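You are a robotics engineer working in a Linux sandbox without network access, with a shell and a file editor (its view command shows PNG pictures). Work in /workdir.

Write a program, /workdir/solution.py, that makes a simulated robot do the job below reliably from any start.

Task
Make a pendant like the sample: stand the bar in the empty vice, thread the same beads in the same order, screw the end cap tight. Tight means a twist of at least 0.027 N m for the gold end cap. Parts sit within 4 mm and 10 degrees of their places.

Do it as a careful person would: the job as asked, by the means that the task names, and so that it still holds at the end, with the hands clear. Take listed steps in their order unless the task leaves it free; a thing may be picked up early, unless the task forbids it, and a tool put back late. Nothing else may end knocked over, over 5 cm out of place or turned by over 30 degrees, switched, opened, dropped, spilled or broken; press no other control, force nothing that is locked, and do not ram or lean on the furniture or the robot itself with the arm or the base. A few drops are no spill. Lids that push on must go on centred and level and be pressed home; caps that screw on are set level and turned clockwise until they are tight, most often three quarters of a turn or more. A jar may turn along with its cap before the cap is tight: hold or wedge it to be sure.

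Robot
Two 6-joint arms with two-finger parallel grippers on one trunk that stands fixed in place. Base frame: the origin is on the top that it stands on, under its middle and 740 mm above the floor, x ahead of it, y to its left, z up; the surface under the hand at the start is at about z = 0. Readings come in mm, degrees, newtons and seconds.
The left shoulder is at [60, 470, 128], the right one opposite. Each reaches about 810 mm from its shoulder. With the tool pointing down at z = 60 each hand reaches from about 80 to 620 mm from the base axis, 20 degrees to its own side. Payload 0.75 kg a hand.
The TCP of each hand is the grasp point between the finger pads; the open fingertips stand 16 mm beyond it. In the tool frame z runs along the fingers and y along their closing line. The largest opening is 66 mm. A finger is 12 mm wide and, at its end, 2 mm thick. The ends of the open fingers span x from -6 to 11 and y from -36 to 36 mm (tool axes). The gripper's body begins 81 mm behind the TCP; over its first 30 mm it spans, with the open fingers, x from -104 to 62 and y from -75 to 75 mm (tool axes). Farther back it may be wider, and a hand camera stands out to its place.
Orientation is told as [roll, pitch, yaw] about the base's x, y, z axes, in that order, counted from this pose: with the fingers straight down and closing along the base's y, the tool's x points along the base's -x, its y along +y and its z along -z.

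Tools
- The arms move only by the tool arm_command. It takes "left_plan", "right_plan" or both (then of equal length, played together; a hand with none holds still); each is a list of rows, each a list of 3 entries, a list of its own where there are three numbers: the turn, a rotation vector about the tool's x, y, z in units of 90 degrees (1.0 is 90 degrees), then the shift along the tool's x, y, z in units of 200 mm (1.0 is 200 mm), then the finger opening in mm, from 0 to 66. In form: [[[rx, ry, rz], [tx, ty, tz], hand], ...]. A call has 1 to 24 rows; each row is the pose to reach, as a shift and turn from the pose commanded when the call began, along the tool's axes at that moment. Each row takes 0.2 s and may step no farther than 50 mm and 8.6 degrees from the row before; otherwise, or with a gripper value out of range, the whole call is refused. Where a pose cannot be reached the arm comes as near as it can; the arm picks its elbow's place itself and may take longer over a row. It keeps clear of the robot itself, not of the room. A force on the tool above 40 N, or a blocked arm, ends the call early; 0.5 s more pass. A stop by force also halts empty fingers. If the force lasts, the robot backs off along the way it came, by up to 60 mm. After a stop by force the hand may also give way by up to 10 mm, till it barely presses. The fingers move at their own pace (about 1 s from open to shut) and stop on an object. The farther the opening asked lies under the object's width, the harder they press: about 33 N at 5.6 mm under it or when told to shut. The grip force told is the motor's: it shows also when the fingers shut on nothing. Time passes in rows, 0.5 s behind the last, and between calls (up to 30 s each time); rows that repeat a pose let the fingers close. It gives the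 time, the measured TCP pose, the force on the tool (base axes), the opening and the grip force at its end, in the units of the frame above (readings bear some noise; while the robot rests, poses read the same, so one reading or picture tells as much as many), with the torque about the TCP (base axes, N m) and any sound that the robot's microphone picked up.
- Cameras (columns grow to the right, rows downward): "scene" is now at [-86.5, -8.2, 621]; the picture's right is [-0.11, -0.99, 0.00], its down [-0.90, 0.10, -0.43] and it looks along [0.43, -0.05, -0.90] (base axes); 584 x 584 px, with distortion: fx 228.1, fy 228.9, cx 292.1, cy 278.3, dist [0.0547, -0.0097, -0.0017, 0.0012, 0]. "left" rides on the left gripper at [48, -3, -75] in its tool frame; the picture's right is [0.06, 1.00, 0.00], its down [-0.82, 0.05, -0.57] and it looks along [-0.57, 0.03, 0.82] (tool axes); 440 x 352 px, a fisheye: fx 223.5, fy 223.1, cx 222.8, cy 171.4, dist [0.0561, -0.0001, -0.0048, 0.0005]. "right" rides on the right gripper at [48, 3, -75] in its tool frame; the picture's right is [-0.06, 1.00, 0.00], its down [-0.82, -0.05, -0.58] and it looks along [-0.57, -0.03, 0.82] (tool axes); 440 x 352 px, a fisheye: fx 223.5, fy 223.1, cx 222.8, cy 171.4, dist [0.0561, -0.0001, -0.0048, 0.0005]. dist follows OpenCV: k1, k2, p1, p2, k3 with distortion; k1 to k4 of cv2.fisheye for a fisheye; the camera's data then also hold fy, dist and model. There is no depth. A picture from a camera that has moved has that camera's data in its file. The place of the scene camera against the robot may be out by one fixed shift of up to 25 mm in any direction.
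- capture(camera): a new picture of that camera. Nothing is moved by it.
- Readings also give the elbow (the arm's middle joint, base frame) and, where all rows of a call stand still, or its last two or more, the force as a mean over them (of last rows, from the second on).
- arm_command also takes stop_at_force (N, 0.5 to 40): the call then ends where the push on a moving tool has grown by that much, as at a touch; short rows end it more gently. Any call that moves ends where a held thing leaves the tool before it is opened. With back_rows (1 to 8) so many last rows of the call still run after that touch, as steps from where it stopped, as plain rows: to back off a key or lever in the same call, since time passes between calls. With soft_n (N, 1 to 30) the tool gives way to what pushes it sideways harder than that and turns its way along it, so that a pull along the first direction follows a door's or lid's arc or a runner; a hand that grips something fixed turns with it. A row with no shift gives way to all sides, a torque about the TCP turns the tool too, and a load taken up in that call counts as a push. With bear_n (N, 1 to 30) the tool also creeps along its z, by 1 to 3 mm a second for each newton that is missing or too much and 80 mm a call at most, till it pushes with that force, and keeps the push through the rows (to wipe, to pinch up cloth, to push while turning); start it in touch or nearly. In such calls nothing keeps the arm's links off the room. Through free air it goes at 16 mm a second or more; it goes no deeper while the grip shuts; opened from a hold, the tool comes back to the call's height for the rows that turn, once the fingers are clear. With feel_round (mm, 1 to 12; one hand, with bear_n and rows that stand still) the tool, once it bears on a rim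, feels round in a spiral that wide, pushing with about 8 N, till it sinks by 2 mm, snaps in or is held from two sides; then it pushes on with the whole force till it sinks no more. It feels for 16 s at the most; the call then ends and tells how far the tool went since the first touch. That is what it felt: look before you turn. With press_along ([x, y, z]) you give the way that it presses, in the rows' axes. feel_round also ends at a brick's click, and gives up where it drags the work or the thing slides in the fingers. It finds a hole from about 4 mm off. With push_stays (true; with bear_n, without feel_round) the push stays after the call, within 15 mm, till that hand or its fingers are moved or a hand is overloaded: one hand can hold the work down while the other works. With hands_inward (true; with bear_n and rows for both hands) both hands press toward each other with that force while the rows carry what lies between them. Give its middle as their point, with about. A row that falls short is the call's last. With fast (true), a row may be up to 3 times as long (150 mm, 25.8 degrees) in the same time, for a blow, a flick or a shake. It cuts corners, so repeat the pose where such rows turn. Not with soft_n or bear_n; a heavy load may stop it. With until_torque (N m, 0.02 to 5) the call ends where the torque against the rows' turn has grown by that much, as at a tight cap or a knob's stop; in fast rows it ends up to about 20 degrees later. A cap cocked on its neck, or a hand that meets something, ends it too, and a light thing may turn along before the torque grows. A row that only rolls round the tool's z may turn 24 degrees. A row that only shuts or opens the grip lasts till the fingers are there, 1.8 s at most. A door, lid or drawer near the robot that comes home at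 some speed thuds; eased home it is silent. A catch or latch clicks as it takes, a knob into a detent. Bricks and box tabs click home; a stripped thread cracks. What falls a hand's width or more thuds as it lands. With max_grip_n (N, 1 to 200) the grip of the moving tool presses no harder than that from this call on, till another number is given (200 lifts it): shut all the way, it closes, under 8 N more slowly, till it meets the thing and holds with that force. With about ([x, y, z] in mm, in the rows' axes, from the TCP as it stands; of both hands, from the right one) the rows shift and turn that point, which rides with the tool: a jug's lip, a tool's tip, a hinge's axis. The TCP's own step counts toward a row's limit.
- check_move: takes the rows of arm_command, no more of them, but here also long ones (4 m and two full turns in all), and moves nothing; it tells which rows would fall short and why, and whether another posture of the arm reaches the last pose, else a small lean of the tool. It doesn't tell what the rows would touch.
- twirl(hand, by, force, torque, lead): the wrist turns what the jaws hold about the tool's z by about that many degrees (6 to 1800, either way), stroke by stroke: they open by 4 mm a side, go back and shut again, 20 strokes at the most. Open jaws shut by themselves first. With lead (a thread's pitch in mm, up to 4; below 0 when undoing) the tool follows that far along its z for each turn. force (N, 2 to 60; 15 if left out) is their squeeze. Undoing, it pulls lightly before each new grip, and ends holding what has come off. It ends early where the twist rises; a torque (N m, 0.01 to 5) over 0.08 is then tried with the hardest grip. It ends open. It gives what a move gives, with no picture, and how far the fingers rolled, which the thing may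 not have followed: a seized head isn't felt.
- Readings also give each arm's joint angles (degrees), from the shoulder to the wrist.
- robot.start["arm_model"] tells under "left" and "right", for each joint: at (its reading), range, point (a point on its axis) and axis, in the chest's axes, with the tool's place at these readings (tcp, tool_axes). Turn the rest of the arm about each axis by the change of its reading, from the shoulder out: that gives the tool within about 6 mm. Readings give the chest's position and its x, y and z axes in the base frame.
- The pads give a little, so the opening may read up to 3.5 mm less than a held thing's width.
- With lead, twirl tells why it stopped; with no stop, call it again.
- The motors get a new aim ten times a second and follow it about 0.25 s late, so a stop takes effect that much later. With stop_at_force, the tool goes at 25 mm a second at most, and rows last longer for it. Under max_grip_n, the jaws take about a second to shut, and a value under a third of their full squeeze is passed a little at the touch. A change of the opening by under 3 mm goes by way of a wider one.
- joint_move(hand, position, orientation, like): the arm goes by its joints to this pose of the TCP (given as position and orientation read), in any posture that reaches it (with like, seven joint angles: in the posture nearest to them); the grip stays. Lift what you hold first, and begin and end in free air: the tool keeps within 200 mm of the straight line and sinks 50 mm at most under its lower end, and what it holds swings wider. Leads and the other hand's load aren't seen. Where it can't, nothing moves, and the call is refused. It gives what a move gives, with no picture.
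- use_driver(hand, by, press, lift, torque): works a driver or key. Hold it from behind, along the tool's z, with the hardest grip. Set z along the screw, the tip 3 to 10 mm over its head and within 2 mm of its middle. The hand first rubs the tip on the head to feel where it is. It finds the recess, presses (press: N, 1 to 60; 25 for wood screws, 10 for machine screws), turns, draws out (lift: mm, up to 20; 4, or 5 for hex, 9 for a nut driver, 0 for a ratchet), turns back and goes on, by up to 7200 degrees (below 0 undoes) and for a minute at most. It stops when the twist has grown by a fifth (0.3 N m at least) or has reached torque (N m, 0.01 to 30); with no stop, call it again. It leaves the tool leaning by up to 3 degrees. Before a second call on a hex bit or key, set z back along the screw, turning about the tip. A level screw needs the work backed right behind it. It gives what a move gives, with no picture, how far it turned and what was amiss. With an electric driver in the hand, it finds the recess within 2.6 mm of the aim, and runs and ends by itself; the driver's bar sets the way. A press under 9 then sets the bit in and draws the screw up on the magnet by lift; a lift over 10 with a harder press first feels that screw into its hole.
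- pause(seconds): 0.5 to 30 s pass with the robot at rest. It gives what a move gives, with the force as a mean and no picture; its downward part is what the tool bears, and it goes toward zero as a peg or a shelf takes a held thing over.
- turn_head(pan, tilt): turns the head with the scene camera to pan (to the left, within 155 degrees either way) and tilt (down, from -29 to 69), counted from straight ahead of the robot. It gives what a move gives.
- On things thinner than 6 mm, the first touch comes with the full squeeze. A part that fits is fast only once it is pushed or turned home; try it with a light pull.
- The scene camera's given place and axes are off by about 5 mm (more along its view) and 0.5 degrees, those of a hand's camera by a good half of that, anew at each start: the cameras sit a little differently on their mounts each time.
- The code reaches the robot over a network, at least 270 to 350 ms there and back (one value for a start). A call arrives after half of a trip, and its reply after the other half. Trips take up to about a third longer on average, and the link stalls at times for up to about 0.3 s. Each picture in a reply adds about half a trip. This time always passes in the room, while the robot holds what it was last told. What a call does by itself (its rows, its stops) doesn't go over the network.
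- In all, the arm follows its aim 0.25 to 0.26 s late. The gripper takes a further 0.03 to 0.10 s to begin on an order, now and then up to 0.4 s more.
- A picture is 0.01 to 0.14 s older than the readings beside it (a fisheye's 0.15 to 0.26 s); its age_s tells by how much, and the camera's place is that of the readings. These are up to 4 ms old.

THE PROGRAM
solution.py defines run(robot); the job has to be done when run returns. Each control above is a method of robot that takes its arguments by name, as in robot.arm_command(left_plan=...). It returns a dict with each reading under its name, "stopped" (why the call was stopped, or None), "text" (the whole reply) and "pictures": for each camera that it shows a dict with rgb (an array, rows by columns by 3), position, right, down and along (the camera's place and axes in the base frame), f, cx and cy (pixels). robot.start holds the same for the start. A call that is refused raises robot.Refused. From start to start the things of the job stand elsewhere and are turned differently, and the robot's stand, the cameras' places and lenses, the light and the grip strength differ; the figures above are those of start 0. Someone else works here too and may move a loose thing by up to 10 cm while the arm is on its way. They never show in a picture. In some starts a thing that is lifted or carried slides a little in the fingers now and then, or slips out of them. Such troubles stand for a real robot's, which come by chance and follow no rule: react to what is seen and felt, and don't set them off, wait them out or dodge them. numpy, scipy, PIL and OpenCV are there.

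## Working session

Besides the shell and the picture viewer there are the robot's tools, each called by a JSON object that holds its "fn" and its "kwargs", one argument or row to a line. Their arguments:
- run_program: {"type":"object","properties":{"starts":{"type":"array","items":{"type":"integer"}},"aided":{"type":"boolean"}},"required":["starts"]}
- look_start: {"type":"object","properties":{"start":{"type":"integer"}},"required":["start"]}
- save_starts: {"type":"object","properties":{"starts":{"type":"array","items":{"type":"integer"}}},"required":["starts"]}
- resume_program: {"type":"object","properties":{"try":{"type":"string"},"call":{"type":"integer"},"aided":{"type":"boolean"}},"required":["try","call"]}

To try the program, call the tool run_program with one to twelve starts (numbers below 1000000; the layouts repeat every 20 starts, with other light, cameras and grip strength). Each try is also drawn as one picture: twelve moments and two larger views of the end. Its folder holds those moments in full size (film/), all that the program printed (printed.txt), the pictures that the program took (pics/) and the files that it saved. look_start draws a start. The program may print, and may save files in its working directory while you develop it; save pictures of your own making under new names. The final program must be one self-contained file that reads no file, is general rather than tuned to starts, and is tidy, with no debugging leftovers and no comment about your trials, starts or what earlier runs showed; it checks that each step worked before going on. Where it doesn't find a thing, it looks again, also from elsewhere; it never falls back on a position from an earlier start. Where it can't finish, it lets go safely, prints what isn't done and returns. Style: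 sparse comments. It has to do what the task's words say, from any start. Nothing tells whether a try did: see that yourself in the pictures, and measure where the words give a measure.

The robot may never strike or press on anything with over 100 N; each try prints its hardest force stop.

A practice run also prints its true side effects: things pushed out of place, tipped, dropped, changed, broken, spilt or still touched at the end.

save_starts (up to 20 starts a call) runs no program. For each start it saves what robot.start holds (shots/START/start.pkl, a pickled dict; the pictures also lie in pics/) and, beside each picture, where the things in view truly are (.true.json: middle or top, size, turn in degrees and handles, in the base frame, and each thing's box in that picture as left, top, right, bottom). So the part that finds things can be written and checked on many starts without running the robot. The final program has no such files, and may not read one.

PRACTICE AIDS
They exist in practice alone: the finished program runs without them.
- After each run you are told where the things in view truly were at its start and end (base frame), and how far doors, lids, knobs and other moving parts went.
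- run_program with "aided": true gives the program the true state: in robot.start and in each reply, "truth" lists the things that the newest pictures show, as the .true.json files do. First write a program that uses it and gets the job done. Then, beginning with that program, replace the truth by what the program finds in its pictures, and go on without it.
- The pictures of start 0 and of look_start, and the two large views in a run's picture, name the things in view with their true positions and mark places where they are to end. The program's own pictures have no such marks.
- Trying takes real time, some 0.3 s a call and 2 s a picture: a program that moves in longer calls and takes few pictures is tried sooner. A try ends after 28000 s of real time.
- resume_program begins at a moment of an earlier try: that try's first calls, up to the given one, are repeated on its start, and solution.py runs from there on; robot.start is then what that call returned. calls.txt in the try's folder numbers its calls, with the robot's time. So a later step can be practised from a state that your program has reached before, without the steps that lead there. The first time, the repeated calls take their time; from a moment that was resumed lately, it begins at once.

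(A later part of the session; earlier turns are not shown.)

```bash
cd /workdir && cat src/g_job.py
```

```text
# ---------------------------------------------------------------- the job

PART_OPENING, BAR_OPENING = 28.0, 20.0
# Where the rod's tip is in the tool frame for the pictures that find it.
ROD_SIGHTS = np.array([[30.0, 22, -10], [26, 0, -2], [30, -22, -10]])
# Offsets for one try after another, in case what is seen is a little out.
SEARCH = np.array([[0, 0], [0, 0], [0.9, 0], [-0.9, 0], [0, 0.9], [0, -0.9], [0, 0], [1.2, 1.2], [-1.2, -1.2],
                   [1.2, -1.2], [-1.2, 1.2], [0, 0], [2, 0], [-2, 0]])


class Slipped(Exception):
    """What the hand held is no longer in it."""


class Load:
    """What a hand holds: a point of it and its axes, in the tool frame."""

    def __init__(self, arm, kind, point, axes):
        p, R = arm.pose
        self.arm, self.kind, self.point, self.axes = arm, kind, R.T @ (point - p), R.T @ axes
        self.point[1] = 0

    def pose(self, point, axes, local=np.zeros(3)):
        """The tool's pose that brings the point `local` of the load to `point`, its axes to `axes`."""
        return pose_with(self.point + self.axes @ local, point, axes @ self.axes.T)

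    def where(self, local=np.zeros(3)):
        return self.arm.point(self.point + self.axes @ local)

    def check(self):
        if self.arm.width < (0.7 if self.kind == "bar" else 5.0):
            raise Slipped


class Job:
    def __init__(self, robot):
        self.robot = robot
        self.arms = [Arm(robot, side) for side in ("left", "right")]
        self.site = Site(self.arms)
        self.busy = None
        self.stack = []

    # getting about

    def go(self, arm, pose, opening=None, beside=(), hanging=0.0, hold=2):
        """Take the hand to a pose, the other hand out of the way."""
        if self.busy not in (None, arm):
            self.park(self.busy)
        self.busy = arm
        wide = max(arm.width, opening or 0)
        arm.follow(route(arm, pose, wide, obstacles(self.site, *beside), hanging), opening, hold=hold)

    def park(self, arm):
        self.go(arm, mirrored(arm, *PARK), hold=0)
        arm.regain_aim()
        self.busy = None

    def nearer_arm(self, point):
        return min(self.arms, key=lambda arm: norm(arm.shoulder - point[:3]))

    def look_at(self, arm, point, local, opening=None, yaws=YAWS, lean=0.0, beside=(), hanging=0.0):
        """A picture with `point` at the tool's point `local`, or from higher up where there is no room."""
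        points = obstacles(self.site, *beside)
        options = []
        for yaw in yaws:
            for height in (0, 20, 45, 80, 120):
                pose = arm.within_reach(*raised(pose_with(local, point, tool_axes(yaw, lean)), height))
                cost = awkwardness(arm, [pose], opening or arm.width, points, 12.0)
                options.append((cost + height / 2, pose))
        self.go(arm, cheapest(options, "look there"), opening, beside, hanging)
        return arm.look()

    # the sample

    def read_sample(self):
        site, arm = self.site, self.nearer_arm(self.site.sample)
        foot = site.sample + UP * (COLLAR - SEAT)
        views, yaws = [], YAWS
        for _ in range(4):
            views.append(self.look_at(arm, foot + UP * 80, np.array([-42.0, 0, 8]), OPEN, yaws, lean=25))
            yaws = [yaw for yaw in yaws if abs(wrap(yaw - yaw_of(arm.pose[1]))) > 40]
            orders = [read_order(stack_colours(seen, foot))[1] for seen in (views, views[-1:], views[:-1] or views)]
            if len(views) > 1 and orders[0] == orders[1] == orders[2]:
                break
        return orders[0]

    # the vice

    def see_vice(self, arm, hanging=0.0, yaws=YAWS):
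        """Bring the vice's place up to date from above it."""
        site = self.site
        for _ in range(3):
            height = BAR + 20 if site.bar_in_vice else 70 + hanging
            view = self.look_at(arm, site.vice[:3], np.array([30.0, 0, height]), yaws=yaws, hanging=hanging)
            if self.refit_vice([view], (5, 2.5, 1.2)):
                return
            self.seek_vice()
        raise Trouble("the vice is not to be found")

    def refit_vice(self, views, reaches):
        tilt = 2.0 if norm(self.site.vice[4:]) > 3 else 0.05
        vice, share = fit_edges(views, vice_edges, self.site.vice, np.array([5, 5, 0.3, 5, tilt, tilt]), reaches)
        if share > 0.5:
            self.site.vice = vice
        return share > 0.5

    def seek_vice(self):
        site = self.site
        views = self.look_about(self.busy, site.vice[:3])
        site.vice = place_vice(views, site.board, find_vice(*mosaic(views), site.sample))[0]

    def look_about(self, arm, point):
        """Pictures from high above of all within a hand's length of the point."""
        views = []
        for turn in (0, 120, 240, 60):
            target = at_height(point + 45 * flat_dir(turn), BOARD_Z)
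            yaws = heading(point - arm.shoulder) + np.array([0, 45, -45, 90, -90]) + 30 * (turn - 120) / 120
            views.append(self.look_at(arm, target, np.array([30.0, 0, 190]), yaws=yaws))
        return views

    def level_vice(self):
        """Draw a vice that is propped on the board's edge off it, so that it stands flat."""
        site = self.site
        for _ in range(4):
            arm = self.nearer_arm(site.vice)
            self.see_vice(arm)
            if norm(site.vice[4:]) < 3:
                return
            foot = site.vice[:3] - vice_axes(site.vice) @ UP * VICE_TOP
            shift = site.board.outward(foot) * (VICE_RADIUS + 6 - site.board.beyond(foot))
            held = site.vice[:3] - vice_axes(site.vice) @ UP * 9
            end = at_height(foot + shift, VICE_TOP - 9)
            points = obstacles(site, "vice")
            options = []
            for turn in (0, 90, 180, 270):
                opening = VICE_BLOCK[1 if turn % 180 == 0 else 0] + 18
                grasp = pose_with(TIPS + [3.5, 0, 0], held, vice_axes(site.vice) @ tool_axes(turn))
                flat = pose_with(TIPS + [3.5, 0, 0], end, tool_axes(site.vice[3] + turn))
                options.append((awkwardness(arm, [grasp, flat], opening, points), (grasp, flat, opening)))
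            grasp, flat, opening = cheapest(options, "take hold of the vice")
            self.go(arm, (grasp[0] - 25 * grasp[1][:, 2], grasp[1]), opening)
            arm.move(*grasp, step=6)
            arm.grip(0)
            arm.move(*raised(grasp, 4), step=2)
            arm.move(flat[0] + UP * (grasp[0][2] + 3 - flat[0][2]), grasp[1], step=3)
            arm.move(*flat, step=2)
            arm.grip(opening)
            site.vice = np.r_[at_height(arm.point(TIPS + [3.5, 0, 0]), VICE_TOP), site.vice[3], 0, 0]
            arm.move(*raised(arm.pose, 25), step=8)
        raise Trouble("the vice does not stand flat")

    # the bar

    def plan_bar(self):
        """The arm and the tool's axes with which to take the bar, so that it can also be set in the vice."""
        site, options = self.site, []
        points = obstacles(site, "bar", "holder", "vice")
        for arm in self.arms:
            for lean in (0, 10, 20, 30):
                for turn in np.arange(0, 360, 15):
                    held = tool_axes(turn, lean)
                    costs = []
                    for slot, flips in ((site.holder, (0,)), (site.vice, (0, 180))):
                        costs.append(min(awkwardness(
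                            arm, [self.bar_grasp(slot, rot_z(slot[3] + flip) @ held, h) for h in (0, 20)],
                            BAR_OPENING, points) for flip in flips))
                    cost = sum(costs) + lean + 12 * abs(np.sin(np.radians(turn)))
                    options.append((cost, (arm, rot_z(site.holder[3]) @ held)))
        return cheapest(options, "bring the bar to the vice")

    @staticmethod
    def bar_grasp(slot, R, height=0.0):
        return pose_with(np.array([3.5, 0, TIP_Z - 3]), slot[:3] + UP * (COLLAR - SEAT + 6 + height), R)

    def take_bar(self):
        site = self.site
        arm, R = self.plan_bar()
        for _ in range(3):
            self.go(arm, self.bar_grasp(site.holder, R, 80), BAR_OPENING)
            self.refit_holder(arm.look())
            arm.move(*self.bar_grasp(site.holder, R, 25), step=8, hold=2)
            self.refit_holder(arm.look())
            grasp = self.bar_grasp(site.holder, R)
            arm.move(*grasp, step=5)
            arm.steer(grasp[0] + R @ TIPS, TIPS, 1.0)
            arm.grip(0)
            if 0.7 < arm.width < 4:
                bar = Load(arm, "bar", site.holder[:3] - UP * SEAT, rot_z(site.holder[3]))
                arm.move(*raised(arm.pose, 22), step=3)
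                return bar
            arm.grip(BAR_OPENING)
            arm.move(*raised(grasp, 80), step=8)
        raise Trouble("the bar is not in its holder")

    def refit_holder(self, view):
        holder, share = fit_edges([view], holder_edges, self.site.holder, np.array([5, 5, 0.3, 3]), (4, 2, 1.2), blueness)
        if share > 0.5:
            self.site.holder = holder

    def set_bar(self, bar):
        """Hook one corner of the tab into the slot, slide it to the slot's end, then right the bar and push it home."""
        site, arm = self.site, bar.arm
        corner = np.array([TAB, 0, 0])

        def pose(along, across, depth, tilt=0.0, roll=0.0):
            slot = rot_z(site.vice[3] + flip)
            axes = slot @ rot_y(tilt) @ from_rotvec([roll, 0, 0])
            return bar.pose(site.vice[:3] + slot @ [along, across, -depth], axes, corner)

        def depth():
            bar.check()
            return site.vice[2] - bar.where(corner)[2]

        def ramp(a, b, steps):
            return [pose(*(np.array(a) + (np.array(b) - a) * t)) for t in np.arange(1, steps + 1) / steps]

        self.see_vice(arm, hanging=25)
        points, options = obstacles(site, "bar", "vice"), []
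        for flip in (0, 180):
            options.append((awkwardness(arm, [pose(3, 0, -12, 9), pose(TAB, 0, SEAT)], BAR_OPENING, points), flip))
        flip = cheapest(options, "set the bar in the vice")
        self.go(arm, pose(3, 0, -12, 9), hanging=25)
        for attempt, across in enumerate([0, 0, 0.8, -0.8, 0, 1.5, -1.5, 0.4, -0.4, 2.2, -2.2, 0]):
            bar.check()
            self.refit_vice([arm.look()], (4, 2, 1.2))
            arm.move(*pose(3, across, -3, 9), step=3)
            arm.steer(site.vice[:3] + rot_z(site.vice[3] + flip) @ [3, across, 0], bar.point + bar.axes @ corner)
            arm.follow(ramp((3, across, -3, 9), (3, across, 2.5, 9), 4))
            if depth() < 1.2:
                arm.follow([pose(3, across + y, 2.5, 9) for y in (0.7, 1.4, 2, 1, 0, -0.7, -1.4, -2, -1, 0)])
            if depth() > 1.2:
                arm.follow(ramp((3, across, 2.5, 9), (TAB + 1.5, across, 4, 9), 8)
                           + ramp((TAB + 1.5, across, 4, 9), (TAB + 1, across, 8, 7), 4))
            if depth() > 4:
                arm.follow(ramp((TAB + 1, across, 8, 7), (TAB + 0.5, across, 11, 0), 7)
                           + ramp((TAB + 0.5, across, 11, 0), (TAB + 0.5, across, SEAT + 3, 0), 4))
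            if depth() > SEAT - 3:
                arm.grip(BAR_OPENING)
                site.bar_in_vice = True
                arm.move(*raised(arm.pose, 80), step=8)
                return
            arm.move(*raised(arm.pose, max(depth(), 0) + 4), step=3)
            arm.move(*pose(3, 0, -12, 9), step=4, hold=2)
        raise Trouble("the bar does not go into the vice")

    def plan_work(self):
        """The arm that threads, and the tool's axes for it."""
        site, options = self.site, []
        points = obstacles(site, "bar", "vice")
        tip = site.vice[:3] + UP * (BAR - SEAT)
        for arm in self.arms:
            for yaw in YAWS:
                R = tool_axes(yaw)
                poses = [pose_with(local, tip, R) for local in list(ROD_SIGHTS) + [TIPS + 14 * UP, TIPS - 62 * UP]]
                options.append((awkwardness(arm, poses, PART_OPENING, points, 20.0), (arm, R)))
        return cheapest(options, "work at the vice")

    def rod_foot(self):
        return self.site.vice[:3] - UP * SEAT

    def stack_top(self):
        """Height of the threaded beads' top over the bar's foot."""
        return COLLAR + sum(shape_of(kind)[1] for kind in self.stack)

    def find_rod(self, arm, R):
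        """The rod's tip, from pictures close beside it, and those pictures."""
        tip = self.rod_foot() + UP * BAR
        above = pose_with(np.array([30.0, 0, TIP_Z + 14]), tip, R)
        self.go(arm, above, beside=["bar"], hold=0)
        views = []
        for local in ROD_SIGHTS:
            arm.move(*pose_with(local, tip, R), step=9, hold=2)
            views.append(arm.look())
        arm.move(*above, step=9, hold=0)
        self.refit_vice(views, (3, 1.5, 1.2))
        foot, free = self.rod_foot(), BAR - self.stack_top()

        def score(tips):
            return np.mean([rod_score(view, foot, tips, free - 3) for view in views], axis=0)

        tip, sureness = climb(score, foot + UP * (BAR - 0.5), 7, 0.4, (-0.8, 0, 0.8))
        return tip + UP * 0.5, sureness, views

    # small parts

    def part_grasp(self, part, R):
        """The tool's pose for gripping a part, the fingertips just clear of what it rests on."""
        radius, height = shape_of(part.kind)
        floor = part.middle[2] - (height / 2 if part.axis[2] > 0.5 else radius)
        p, R = pose_with(np.array([0.5 if part.kind == "gold" else 2.5, 0, TIP_Z - height / 2 + 2]), part.middle, R)
        return p + UP * max(0.0, floor + 2 - (p + TIP_CORNERS @ R.T)[:, 2].min()), R

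    def points_about(self, part):
        points = obstacles(self.site, part)
        if part.middle[2] < BOARD_Z:
            rim = self.site.board.place(rectangle(BOARD_SIZE, 0.0, (120, 50))[0] * [1, 1, 0])
            points = np.r_[points, rim]
        return points

    def plan_grasp(self, part):
        """The arm and the tool's axes for taking a part: the threading arm upright if it can be."""
        points, options = self.points_about(part), []
        for arm in self.arms:
            for lean in (0, 12, 24):
                for yaw in YAWS:
                    R = tool_axes(yaw, lean)
                    cost = awkwardness(arm, [self.part_grasp(part, R)], PART_OPENING, points)
                    options.append((cost + lean + 70 * (arm is not self.worker or lean > 0), (arm, R)))
        return cheapest(options, f"take the {part.kind} part")

    def examine(self, arm, part, R):
        """Look at a part from close by and bring its place up to date. False if it is not there."""
        site, height = self.site, shape_of(part.kind)[1]
        yaws = [yaw_of(R)]
        views = [self.look_at(arm, part.middle, np.array(local), PART_OPENING, yaws, beside=[part])
                 for local in ([40.0, 0, 55], [3.0, 0, 40])]
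        fits = []
        for level in (0.0, BOARD_Z):
            guess = at_height(part.middle, level + height / 2)
            if site.board.beyond(guess) * (1 if level else -1) < 8:
                fits.append(climb(lambda middles: np.mean([part_score(view, part.kind, middles) for view in views], 0),
                                  guess, 7, 0.5))
        part.middle, sureness = max(fits, key=lambda fit: fit[1])
        return sureness > 0.5

    def pick(self, arm, part, R):
        grasp = self.part_grasp(part, R)
        self.go(arm, raised(grasp, 16), PART_OPENING, beside=[part], hold=0)
        arm.move(*grasp, step=4)
        arm.steer(grasp[0] + R @ TIPS, TIPS, 0.9)
        arm.grip(0)
        load = Load(arm, part.kind, part.middle, rot_z(yaw_of(R)))
        self.site.parts.remove(part)
        arm.move(*raised(arm.pose, 20), step=5)
        load.check()
        return load

    def ferry(self, load):
        """Set a part down where the threading arm can take it upright."""
        site, arm = self.site, load.arm
        points, options = obstacles(site), []
        radius, height = shape_of(load.kind)
        for spot in grid(180, 20) + [260, 0, 0]:
            spot[2] = site.board.level(spot) + height / 2
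            room = min(norm(points[:, :2] - spot[:2]).min(), abs(site.board.beyond(spot)) + 10, norm(spot[:2] - site.vice[:2]) - 30)
            upright = pose_with(TIPS, spot, tool_axes(heading(spot - self.worker.shoulder)))
            if room > 20 and self.worker.can_reach(*upright, bend=35):
                for turn in (0, 45, -45):
                    axes = rot_z(heading(spot - arm.shoulder) + turn)
                    cost = awkwardness(arm, [load.pose(spot, axes)], PART_OPENING, points)
                    options.append((cost + max(0, 45 - room), (spot, axes)))
        spot, axes = cheapest(options, "hand a part over")
        self.go(arm, load.pose(spot + UP * 14, axes), hold=0)
        load.check()
        arm.move(*load.pose(spot - UP * 0.7, axes), step=3)
        arm.grip(PART_OPENING)
        site.parts.insert(0, Part(load.kind, at_height(load.where(), spot[2]), 100.0))
        arm.move(*raised(arm.pose, 20), step=5, hold=0)

    def fetch(self, kind):
        """Get a part of this kind into the threading hand."""
        for _ in range(8):
            parts = [part for part in self.site.parts if part.kind == kind]
            if not parts:
                raise Trouble(f"no {kind} part is to be found")
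            part = parts[0]
            arm, R = self.plan_grasp(part)
            if not self.examine(arm, part, R):
                self.site.parts.remove(part)
                continue
            load = self.pick(arm, part, R)
            if arm is self.worker and R[2, 2] < -0.999:
                return load
            self.ferry(load)
        raise Trouble(f"the {kind} part cannot be picked up")

    def see_load(self, load, views):
        """Bring the held part's place in the fingers up to date."""
        def score(points):
            return np.mean([part_score(view, load.kind, view.tool[0] + points @ view.tool[1].T,
                                       view.tool[1] @ load.axes[:, 2]) for view in views], axis=0)

        load.point, sureness = climb(lambda points: score(points) - 0.1 * points[:, 1] ** 2, load.point * [1, 0, 1], 4, 0.4)
        return sureness

    def enter(self, load):
        """Get the rod's tip into the hole of the held part, by light pecks, looking anew before each."""
        arm, R = load.arm, self.work_axes
        axes = R @ load.axes
        foot = -UP * shape_of(load.kind)[1] / 2
        self.see_vice(arm, yaws=[yaw_of(R)])
        for offset in SEARCH:
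            load.check()
            tip, sureness, views = self.find_rod(arm, R)
            self.see_load(load, views)
            target = tip + rot_z(yaw_of(R))[:, :2] @ offset
            arm.move(*load.pose(target + UP * 12, axes, foot), step=7, hold=0)
            arm.move(*load.pose(target + UP * 3, axes, foot), step=3)
            arm.steer(target, load.point + load.axes @ foot)
            for depth in (3.5, 6.0):
                arm.move(*load.pose(target - UP * depth, axes, foot), step=2)
                load.check()
                if tip[2] - load.where(foot)[2] < depth - 2.5:
                    break
            else:
                return axes
            arm.move(*load.pose(tip + UP * 14, axes, foot), step=4, hold=0)
        raise Trouble(f"the {load.kind} part does not go onto the rod")

    def thread(self, kind):
        load = self.fetch(kind)
        arm, axes = load.arm, self.enter(load)
        seat = self.rod_foot() + UP * (self.stack_top() + shape_of(kind)[1] / 2)
        arm.move(*load.pose(seat + UP * 2, axes), step=4)
        arm.grip(PART_OPENING)
        self.stack.append(kind)
        arm.move(*pose_with(load.point + 22 * UP, self.rod_foot() + UP * BAR, self.work_axes), step=8)
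        arm.regain_aim()

    def run(self):
        site = self.site
        for arm in self.arms:
            arm.regain_aim()
        site.look_round(SURVEY)
        self.busy = self.arms[1]
        site.survey()
        order = self.read_sample()
        print("The sample, from the vice up:", ", ".join(order))
        self.level_vice()
        self.set_bar(self.take_bar())
        self.worker, self.work_axes = self.plan_work()
        for kind in order:
            self.thread(kind)
        self.close()
```

```bash
cd /workdir && cat src/c_see.py src/d_survey.py
```

```text
# ---------------------------------------------------------------- seeing

BOARD_SIZE = np.array([380.0, 160.0])
BOARD_Z = 12.0
BOARD_RIM = 2.8
AREA = np.array([[-60.0, -480.0], [600.0, 480.0]])
# Radius and height of each kind of small part.
DRUM, SPACER, CAP = (7.0, 11.0), (5.5, 8.0), (6.0, 13.0)
# Hue and least saturation of each colour; what is paler is silver.
HUES = {"orange": (19, 0.33), "gold": (42, 0.32), "green": (117, 0.15), "teal": (182, 0.17), "blue": (232, 0.2),
        "purple": (265, 0.17), "pink": (335, 0.1)}
FINGER_SOLIDS = [[(8.6, 0, 16), (8.6, 2, 16), (-1.1, 0, 16), (-1.1, 2, 16), (18.4, 27, -35), (18.4, 5, -35),
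                  (-20, 27, -35), (-20, 5, -35)],
                 [(18.4, 27, -35), (18.4, 5, -35), (-20, 27, -35), (-20, 5, -35), (32, 28, -58), (32, 5, -58),
                  (-31, 28, -62), (-31, 6, -62)]]


def shape_of(kind):
    return {"silver": SPACER, "gold": CAP}.get(kind, DRUM)


def to_lab(rgb):
    return cv2.cvtColor(np.ascontiguousarray(rgb, np.float32) / 255, cv2.COLOR_RGB2LAB)


def free_pixels(view):
    """The part of a picture that neither the fingers nor the lens's rim cover."""
    if not hasattr(view, "free"):
        h, w = view.rgb.shape[:2]
        view.free = np.ones((h, w), np.uint8)
        if view.fisheye:
            p, R = view.tool
            t = np.linspace(0, 1, 7)[:, None, None, None]
            for side in (-1, 1):
                for solid in FINGER_SOLIDS:
                    corners = (np.array(solid, float) + [0, view.width / 2, 0]) * [1, side, 1]
                    dense = (corners[:, None] * t + corners[None] * (1 - t)).reshape(-1, 3)
                    hull = cv2.convexHull(view.project(p + dense @ R.T).round().astype(np.int32))
                    cv2.fillConvexPoly(view.free, hull, 0)
            v, u = np.indices((h, w))
            view.free[(np.hypot(u - view.middle[0], v - view.middle[1]) > 245) | (v > h - 40)] = 0
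        view.free = view.free.astype(np.float32)
    return view.free


class Plan:
    """A picture redrawn from straight above, on a level plane."""

    def __init__(self, view, z, low=AREA[0], high=AREA[1], cell=1.0):
        self.low, self.cell, self.z = np.array(low, float), cell, z
        x, y = np.meshgrid(np.arange(low[0], high[0], cell), np.arange(low[1], high[1], cell), indexing="ij")
        self.points = np.stack([x, y, np.full_like(x, z)], -1).astype(np.float32)
        uv = view.project(self.points).astype(np.float32)
        self.rgb = cv2.remap(view.rgb, uv, None, cv2.INTER_LINEAR, borderMode=cv2.BORDER_REPLICATE)
        ray = unit(self.points - view.pos.astype(np.float32))
        self.slant = np.degrees(np.arccos(np.clip(-ray[..., 2], -1, 1)))
        self.valid = (cv2.remap(free_pixels(view), uv, None, cv2.INTER_LINEAR) > 0.99) & (ray @ view.R[:, 2] > 0.2)

    def place(self, row, col):
        return np.r_[self.low + self.cell * np.array([row, col]), self.z]


def peaks(score, least, spacing):
    top = ndimage.maximum_filter(score, spacing)
    rows, cols = np.nonzero((score == top) & (score > least))
    order = np.argsort(-score[rows, cols])
    return list(zip(rows[order], cols[order]))


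def colour_name(rgb):
    hue, saturation, _ = cv2.cvtColor(np.float32(rgb / (np.max(rgb) + 1e-6))[None, None], cv2.COLOR_RGB2HSV)[0, 0]
    name = min(HUES, key=lambda n: abs(wrap(HUES[n][0] - hue)))
    return name if saturation > HUES[name][1] else "silver"


def small_things(view, around=None, span=150.0):
    """Bead-sized spots that differ from all that lies around them: (pixel, colour, contrast)."""
    middle = view.pos[:2] if around is None else np.asarray(around)[:2]
    span = 1.2 * view.pos[2] if around is None else span
    low, high = np.maximum(middle - span, AREA[0]), np.minimum(middle + span, AREA[1])
    if (high - low).min() < 40:
        return []
    plan = Plan(view, BOARD_Z, low, high)
    lab = to_lab(plan.rgb)
    light = lab[..., 0]
    detail = np.sqrt(cv2.GaussianBlur((light - cv2.GaussianBlur(light, (0, 0), 2.5)) ** 2, (0, 0), 2.5))
    feature = np.dstack([cv2.GaussianBlur(lab, (0, 0), 2.5) * np.float32([0.7, 1, 1]), 4 * detail])
    h, w = light.shape
    padded = cv2.copyMakeBorder(feature, 20, 20, 20, 20, cv2.BORDER_REPLICATE)
    score = np.full((h, w), np.inf, np.float32)
    for angle in np.radians(np.arange(0, 360, 15)):
        i, j = 20 + int(round(15 * np.cos(angle))), 20 + int(round(15 * np.sin(angle)))
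        score = np.minimum(score, ((padded[i:i + h, j:j + w] - feature) ** 2).sum(2))
    clear = cv2.erode(plan.valid.astype(np.uint8), np.ones((19, 19), np.uint8)) > 0
    score = cv2.GaussianBlur(np.sqrt(score), (0, 0), 2) * (clear & (plan.slant < 52))
    found = []
    for row, col in peaks(score, 6.0, 17):
        if not clear[max(row - 1, 0):row + 2, max(col - 1, 0):col + 2].all():
            continue
        patch = plan.rgb[max(row - 4, 0):row + 5, max(col - 4, 0):col + 5].reshape(-1, 3)
        found.append((view.project(plan.place(row, col)), np.median(patch, axis=0), float(score[row, col])))
    return found


def part_outline(view, foot, kind, axis=UP):
    """Silhouette of a bead or cap standing on `foot`: pixels and outward normals."""
    radius, height = shape_of(kind)
    rings = {"silver": [(0, 1), (1, 1)], "gold": [(0, 0.97), (0.6, 1), (0.8, 0.87), (0.93, 0.55), (1, 0.1)]}.get(
        kind, [(0, 0.84), (0.2, 0.95), (0.5, 1), (0.8, 0.95), (1, 0.84)])
    a = unit(np.cross(axis, [0.6, 0.7, 0.4]))
    t = np.radians(np.arange(0, 360, 10))[:, None]
    circle = a * np.cos(t) + np.cross(axis, a) * np.sin(t)
    uv = view.project(np.concatenate([foot + axis * h * height + circle * r * radius for h, r in rings]))
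    t = np.radians(np.arange(0, 360, 9))
    normal = np.c_[np.cos(t), np.sin(t)]
    support = uv @ normal.T
    weight = np.exp((support - support.max(0)) * 12)
    return (weight.T @ uv) / weight.sum(0)[:, None], normal


def centre_part(view, guess, kind):
    """Pixel of a standing part's middle, from its silhouette, and how well the silhouette fits."""
    height = shape_of(kind)[1]
    uv, normal = part_outline(view, guess - UP * height / 2, kind)
    middle = view.project(guess)
    image = cv2.GaussianBlur(to_lab(view.rgb), (0, 0), 0.6) * np.float32([0.6, 1, 1])
    reach = 2.0 + 2.0 * view.px_per_mm(guess)

    def outline(x):
        moved = middle + (uv - middle) * (1 + x[2] / 100) + x[:2]
        return moved, normal, view.inside(moved, 2) & (sample(free_pixels(view), moved + 2 * normal) > 0.5)

    x, share = fit_outline(image, outline, [0, 0, 0], (reach, 0.6 * reach, 2.0), np.array([8, 8, 1.5]), faint=1.5)
    return middle + x[:2], share * outline(x)[2].mean()


def edge_score(view, uv, normal):
    """How clearly the picture has an edge across each normal, whatever its sign."""
    if not hasattr(view, "slopes"):
        lab = cv2.GaussianBlur(to_lab(view.rgb), (0, 0), 0.6)
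        gx, gy = cv2.Scharr(lab, -1, 1, 0) / 64, cv2.Scharr(lab, -1, 0, 1) / 64
        hidden = cv2.erode(free_pixels(view), np.ones((3, 3)), borderValue=0)[..., None]
        view.slopes = np.dstack([(gx * gx).sum(2), (gx * gy).sum(2), (gy * gy).sum(2)]) * hidden
    xx, xy, yy = np.moveaxis(sample(view.slopes, uv), -1, 0)
    across = np.maximum(xx * normal[..., 0] ** 2 + 2 * xy * normal[..., 0] * normal[..., 1] + yy * normal[..., 1] ** 2, 0)
    return np.log((1 + across) / (1 + 2 * np.maximum(xx + yy - across, 0) + 0.02 * across))


def grid(reach, step, heights=(0.0,)):
    t = np.arange(-round(reach / step), round(reach / step) + 1) * step
    return np.stack(np.meshgrid(t, t, heights, indexing="ij"), -1).reshape(-1, 3)


def climb(score, start, reach, step, heights=(0.0,)):
    """The point near `start` at which score(points) is highest, and that score."""
    for points in (grid(reach, step, heights), grid(step, step / 4)):
        scores = score(start + points)
        start = start + points[scores.argmax()]
    return start, float(scores.max())


def part_score(view, kind, middles, axis=UP):
    """How well the silhouette of a part fits at each of some places close together."""
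    middle = middles.mean(0)
    uv, normal = part_outline(view, middle - axis * shape_of(kind)[1] / 2, kind, axis)
    scale = norm(middle - view.pos) / norm(middles - view.pos)
    moved = view.project(middles)[:, None] + (uv - view.project(middle)) * scale[:, None, None]
    return edge_score(view, moved, normal).mean(1)


# ---------------------------------------------------------------- survey

# For the right hand: place, yaw and lean. The left hand takes their mirror images.
SURVEY = [((360, -80, 210), 150, -20), ((300, -110, 185), 75, 0), ((240, -130, 210), 120, -20),
          ((200, -120, 210), 0, -20), ((240, -160, 210), -60, -20), ((120, -290, 210), 0, -20),
          ((210, -250, 185), 60, 0)]
PARK = ((260, -400, 270), 20, 0)
OFFSET_SPREAD = np.array([1.0, 1.5, 1.5, 2.5, 2.5, 2.5])
FLEX_SPREAD = np.array([0.01, 0.7, 0.7, 0.7, 0.7, 0.01])


def mirrored(arm, place, yaw, lean):
    sign = -1 if arm.side == "left" else 1
    return np.array(place, float) * [1, sign, 1], tool_axes(sign * yaw, lean)


def calibrate(arms, landmarks, noise, board=None):
    """Fit the joints' errors so that all views agree on the landmarks and on the board's edges.

    A landmark is (point, spread of its height, [(view, pixel), ...]). Returns the fitted points.
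    """
    rims = board.sights if board else []
    views = list({id(seen[0]): seen[0] for seen in rims + sum((seen for _, _, seen in landmarks), [])}.values())
    sights = [[(k, uv) for k, (_, _, seen) in enumerate(landmarks) for v, uv in seen if v is view] for view in views]
    sights = [(view, [k for k, _ in s], np.array([uv for _, uv in s])) for view, s in zip(views, sights) if s]
    start = np.array([point for point, _, _ in landmarks], float)
    spread = np.array([s for _, s, _ in landmarks])
    n = 15 * len(arms)
    placed = np.r_[board.middle[:2], board.yaw] if board else np.zeros(3)

    def apply(x):
        for arm, y in zip(arms, x[:n].reshape(-1, 15)):
            arm.offsets, arm.flex = y[:6] * OFFSET_SPREAD, y[6:12] * FLEX_SPREAD
            arm.cam_R = arm.told_mount[1] @ from_rotvec(0.3 * y[12:])
        for view in views:
            view.arm.place_view(view)
        if board:
            board.middle, board.yaw = at_height(placed + x[n:n + 3], BOARD_Z), placed[2] + x[n + 2]
        return start + x[n + 4:].reshape(-1, 3)

    def misfit(x):
        points = apply(x)
        pixels = np.concatenate([view.project(points[k]) - uv for view, k, uv in sights]) / noise
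        pixels /= (1 + (pixels ** 2).sum(1, keepdims=True) / 6) ** 0.45
        edges = np.concatenate([[]] + [((view.project(board.place(local)) - uv) * normal).sum(1) + x[n + 3]
                                       for view, local, uv, normal in rims]) / (2 * noise)
        edges /= (1 + edges ** 2 / 2) ** 0.45
        return np.r_[pixels.ravel(), edges, x[:n], x[n + 6::3] / spread, x[n:] / 100]

    x = np.concatenate([np.r_[a.offsets / OFFSET_SPREAD, a.flex / FLEX_SPREAD,
                              to_rotvec(a.told_mount[1].T @ a.cam_R) / 0.3] for a in arms] + [np.zeros(4 + start.size)])
    return apply(least_squares(misfit, x, max_nfev=15, ftol=1e-3).x)


def coloured_landmarks(views):
    """For each colour, the spots of all views that lie near one another."""
    landmarks = []
    for kind in HUES:
        spots = [(view, view.hit(uv, BOARD_Z), score) for view in views for uv, rgb, score in view.spots
                 if colour_name(rgb / view.arm.white) == kind and score > 13]
        groups = []
        for _, seed, _ in spots:
            near = {}
            for view, point, _ in sorted(spots, key=lambda s: -norm(s[1] - seed)):
                if norm(point - seed) < 45:
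                    near[id(view)] = view, point
            groups.append(list(near.values()))
        best = max(groups, key=len, default=[])
        if len(best) >= 3:
            landmarks.append((np.median([p for _, p in best], axis=0), 6.0, [(v, v.project(p)) for v, p in best]))
    return landmarks


def mosaic(views, z=BOARD_Z, cell=2.0):
    """Median over the views, from above, of log brightness, yellowness and redness against the table's."""
    layers = []
    for view in views:
        plan = Plan(view, z, cell=cell)
        r, g, b = np.moveaxis(np.log(plan.rgb.astype(np.float32) + 8), -1, 0)
        layer = np.dstack([(r + g + b) / 3, r - b, r - g])
        valid = plan.valid & (plan.slant < 55)
        wood = valid & (layer[..., 1] >= np.percentile(layer[valid, 1], 50))
        layer -= np.median(layer[wood], axis=0)
        layer[~valid] = np.inf
        layers.append(layer)
    layers = np.sort(layers, axis=0)
    count = np.isfinite(layers).sum(0)
    picks = [np.take_along_axis(layers, np.maximum(k, 0)[None], 0)[0] for k in ((count - 1) // 2, count // 2)]
    plan.seen = count[..., 0]
    return np.where(count > 0, (picks[0] + picks[1]) / 2, 0).astype(np.float32), plan


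def shape_kernel(plan, yaw, inside, outside, reach):
    """Mean over inside(x, y) less the mean over outside(x, y), for a shape turned by yaw."""
    t = np.arange(-int(reach / plan.cell), int(reach / plan.cell) + 1) * plan.cell
    x, y = np.moveaxis(np.stack(np.meshgrid(t, t, indexing="ij"), -1) @ rot_z(yaw)[:2, :2], -1, 0)
    a, b = inside(x, y), outside(x, y)
    return (a / a.sum() - b / b.sum()).astype(np.float32)


def best_match(image, plan, inside, outside, reach, yaws=(0,), allowed=1.0):
    best = (-np.inf,)
    for yaw in yaws:
        score = cv2.filter2D(image, -1, shape_kernel(plan, yaw, inside, outside, reach)) * allowed
        row, col = np.unravel_index(score.argmax(), score.shape)
        if score[row, col] > best[0]:
            best = float(score[row, col]), plan.place(row, col), float(yaw)
    return best


def box(length, width, least=-np.inf, most=0.0):
    return lambda x, y: (lambda d: (d > least) & (d <= most))(np.maximum(abs(x) - length / 2, abs(y) - width / 2))


def ring(inner, outer):
    return lambda x, y: (np.hypot(x, y) >= inner) & (np.hypot(x, y) <= outer)


def clear_of_robot(points, margin=0.0):
    x, y = points[..., 0], points[..., 1]
    return (np.hypot(x, y) > 55 + margin) & (np.hypot(x - 60, abs(y) - 470) > 85 + margin) & (np.hypot(x, y) < 600)


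def find_board(picture, plan):
    pale = np.clip(-picture[..., 1], 0, 0.5) * (picture[..., 0] > -0.5) * clear_of_robot(plan.points)
    shapes = box(*BOARD_SIZE, -24), box(*BOARD_SIZE, 0, 16), 235
    yaw = best_match(pale, plan, *shapes, np.arange(0, 180, 5))[2]
    return best_match(pale, plan, *shapes, yaw + np.arange(-3, 3.1, 0.5))


def find_sample(picture, plan):
    """The dark red foot of the sample's vice."""
    red = np.clip(picture[..., 2], 0, 0.3) * (picture[..., 0] < -0.3)
    return best_match(red, plan, ring(20, 29), ring(34, 42), 44, allowed=clear_of_robot(plan.points, 25))[1]


def find_vice(picture, plan, sample_place):
    """The dark grey foot of the other vice."""
    dark = np.clip(-picture[..., 0] - 0.35, 0, 0.6)
    allowed = clear_of_robot(plan.points, 25) & (norm((plan.points - sample_place)[..., :2]) > 45)
    return best_match(dark, plan, ring(21, 29), ring(33, 39), 40, allowed=allowed)[1]


def find_holder(picture, plan, board, avoid):
    allowed = (board.beyond(plan.points) < -18) & np.all([norm(plan.points - p) > 40 for p in avoid], axis=0)
    wooden = np.clip(picture[..., 1] + 0.35, 0, 0.5)
    return best_match(wooden, plan, box(32, 20), box(32, 20, 5, 11), 32, np.arange(0, 180, 15), allowed)


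class Board:
    def __init__(self, middle, yaw):
        self.middle, self.yaw, self.sights = middle, yaw, []

    def place(self, local):
        return self.middle + local @ rot_z(self.yaw).T

    def beyond(self, points):
        """How far points lie outside the board's edge; negative on the board."""
        return (np.abs((points - self.middle) @ rot_z(self.yaw))[..., :2] - BOARD_SIZE / 2).max(-1)

    def outward(self, point):
        """The way off the board that is shortest from the point."""
        local = ((point - self.middle) @ rot_z(self.yaw))[:2]
        over = np.abs(local) - BOARD_SIZE / 2
        return unit(rot_z(self.yaw)[:, :2] @ (np.sign(local) * np.maximum(over, 1e-3 * (over == over.max()))))

    def level(self, point):
        return BOARD_Z * float(self.beyond(point) < 0)

    def sight(self, views, reach):
        corners = np.array([[1, 1, 0], [-1, 1, 0], [-1, -1, 0], [1, -1, 0]]) * np.r_[BOARD_SIZE / 2 - BOARD_RIM, 0]
        local, tangents = along_edges(list(zip(corners, np.roll(corners, -1, axis=0))), 9)
        self.sights = []
        for view in views:
            uv, normal = outline_of(view, self.place(local), tangents @ rot_z(self.yaw).T)
            blue = cv2.GaussianBlur(view.rgb[..., 2].astype(np.float32), (0, 0), 0.6)
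            offset, strength = find_edges(-to_lab(view.rgb)[..., 2] + 0.1 * blue, uv, normal, reach, sign=1)
            use = (strength > 3) & view.inside(uv, 6) & (norm(self.place(local) - view.pos) < 1.8 * view.pos[2])
            use &= np.all([sample(free_pixels(view), uv + k * normal) > 0.9 for k in (-6, 6)], axis=0)
            if use.any():
                self.sights.append((view, local[use], (uv + normal * offset[:, None])[use], normal[use]))

    def white(self, views):
        """The colour cast of a camera, from the board's top."""
        x, y = np.meshgrid(np.linspace(-170, 170, 18), np.linspace(-65, 65, 8))
        points = self.place(np.c_[x.ravel(), y.ravel(), np.zeros(x.size)])
        colours = []
        for view in views:
            uv = view.project(points)
            seen = view.inside(uv, 4) & (sample(free_pixels(view), uv) > 0.9)
            colours += list(sample(view.rgb.astype(np.float32), uv)[seen])
        colours = np.array([c for c in colours if 60 < c.min() and c.max() < 250] + [np.ones(3)])
        return np.median(colours / colours.mean(1, keepdims=True), axis=0)


class Part:
    """A bead or the cap. Its axis is UP while it stands."""

    def __init__(self, kind, middle, strength=0.0, seen=()):
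        self.kind, self.middle, self.strength, self.seen = kind, middle, strength, seen
        self.axis = UP


class Site:
    """All that is known of the table."""

    def __init__(self, arms):
        self.arms = arms
        self.views = []
        self.bar_in_vice = False

    def look_round(self, poses):
        for arm, other in (self.arms, self.arms[::-1]):
            other.move(*mirrored(other, *PARK), step=40)
            for pose in poses:
                arm.move(*mirrored(arm, *pose), step=40, hold=2)
                self.views.append(arm.look())

    def survey(self):
        for arm in self.arms:
            arm.find_own_fingers([view for view in self.views if view.arm is arm][::2])
        for view in self.views:
            view.spots = small_things(view.arm.place_view(view))
        landmarks = coloured_landmarks(self.views)
        if len(landmarks) < 3:
            raise Trouble("too few beads are in sight")
        for noise in (6.0, 1.0):
            points = calibrate(self.arms, landmarks, noise)
            landmarks = [(at_height(p, BOARD_Z), spread, seen) for p, (_, spread, seen) in zip(points, landmarks)]
        self.board = Board(*find_board(*mosaic(self.views))[1:])
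        for arm in self.arms:
            arm.white = self.board.white([view for view in self.views if view.arm is arm])
        for reach in (5.0, 2.5):
            self.find_things()
            self.board.sight(self.views, reach)
            landmarks = []
            for part in self.parts:
                fits = [(view, *centre_part(view, view.hit(uv, part.middle[2]), part.kind)) for view, uv in part.seen]
                seen = [(view, uv) for view, uv, share in fits if share > 0.6]
                if part.strength > 70 and len(seen) > 1:
                    landmarks.append((part.middle, 0.5, seen))
            calibrate(self.arms, landmarks, 0.4, self.board)
        self.find_things()
        self.parts = [part for part in self.parts if part.strength > 40]
        self.vice = place_vice(self.views, self.board, self.vice[:3])[0]
        self.holder = fit_edges(nearest_views(self.views, self.holder[:3], 5), holder_edges, self.holder,
                                np.array([5, 5, 0.1, 15]), (6, 3, 1.5), blueness)[0]
        cap = at_height(self.sample, BOARD_Z + VICE_TOP - SEAT + BAR)
        views = nearest_views(self.views, cap, 5)
        cap = climb(lambda middles: np.mean([part_score(view, "gold", middles) for view in views], 0), cap, 10, 0.7)[0]
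        self.sample = at_height(cap, BOARD_Z + VICE_TOP)

    def find_things(self):
        picture, plan = mosaic(self.views)
        self.sample = find_sample(picture, plan)
        vice = find_vice(picture, plan, self.sample)
        _, holder, yaw = find_holder(picture, plan, self.board, [vice, self.sample])
        self.vice, self.holder = np.r_[vice, 0, 0, 0], np.r_[holder[:2], HOLDER_TOP, yaw]
        self.parts = self.gather_spots(self.views)

    def may_hold_part(self, point):
        local = np.abs((point - self.holder[:3]) @ rot_z(self.holder[3]))
        return (norm(point[:2] - self.vice[:2]) > 33 and norm((point - self.sample)[:2]) > 35
                and (local[0] > 22 or local[1] > 16) and clear_of_robot(point, 3))

    def gather_spots(self, views, least=2):
        """Small parts on which the views agree, the surest first."""
        spots = []
        for view in views:
            for uv, rgb, score in view.spots:
                for level in (0.0, BOARD_Z):
                    point = view.hit(uv, level + 5.5)
                    if self.board.beyond(point) * (1 if level else -1) < 4 and self.may_hold_part(point):
                        spots.append((point, view, uv, rgb / view.arm.white / (rgb.mean() + 1), score))
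        parts = []
        while spots:
            points = np.array([s[0] for s in spots])
            apart = norm(points[:, None, :2] - points[:, :2]) + abs(points[:, None, 2] - points[:, 2])
            votes = np.maximum(1 - (apart / 6) ** 4, 0) @ np.clip([s[4] - 5 for s in spots], 0, 20) * 1.25
            group = [s for s, d in zip(spots, apart[votes.argmax()]) if d < 5]
            if len(group) < least:
                break
            weights = [view.px_per_mm(point) ** 4 for point, view, *_ in group]
            kind = colour_name(np.average([s[3] for s in group], axis=0, weights=weights))
            middle = np.median([s[0] for s in group], axis=0)
            middle[2] += shape_of(kind)[1] / 2 - 5.5
            parts.append(Part(kind, middle, float(votes.max()), [(s[1], s[2]) for s in group]))
            spots = [s for s in spots if norm((s[0] - middle)[:2]) > 11 and not any(s[2] is g[2] for g in group)]
        return parts
```

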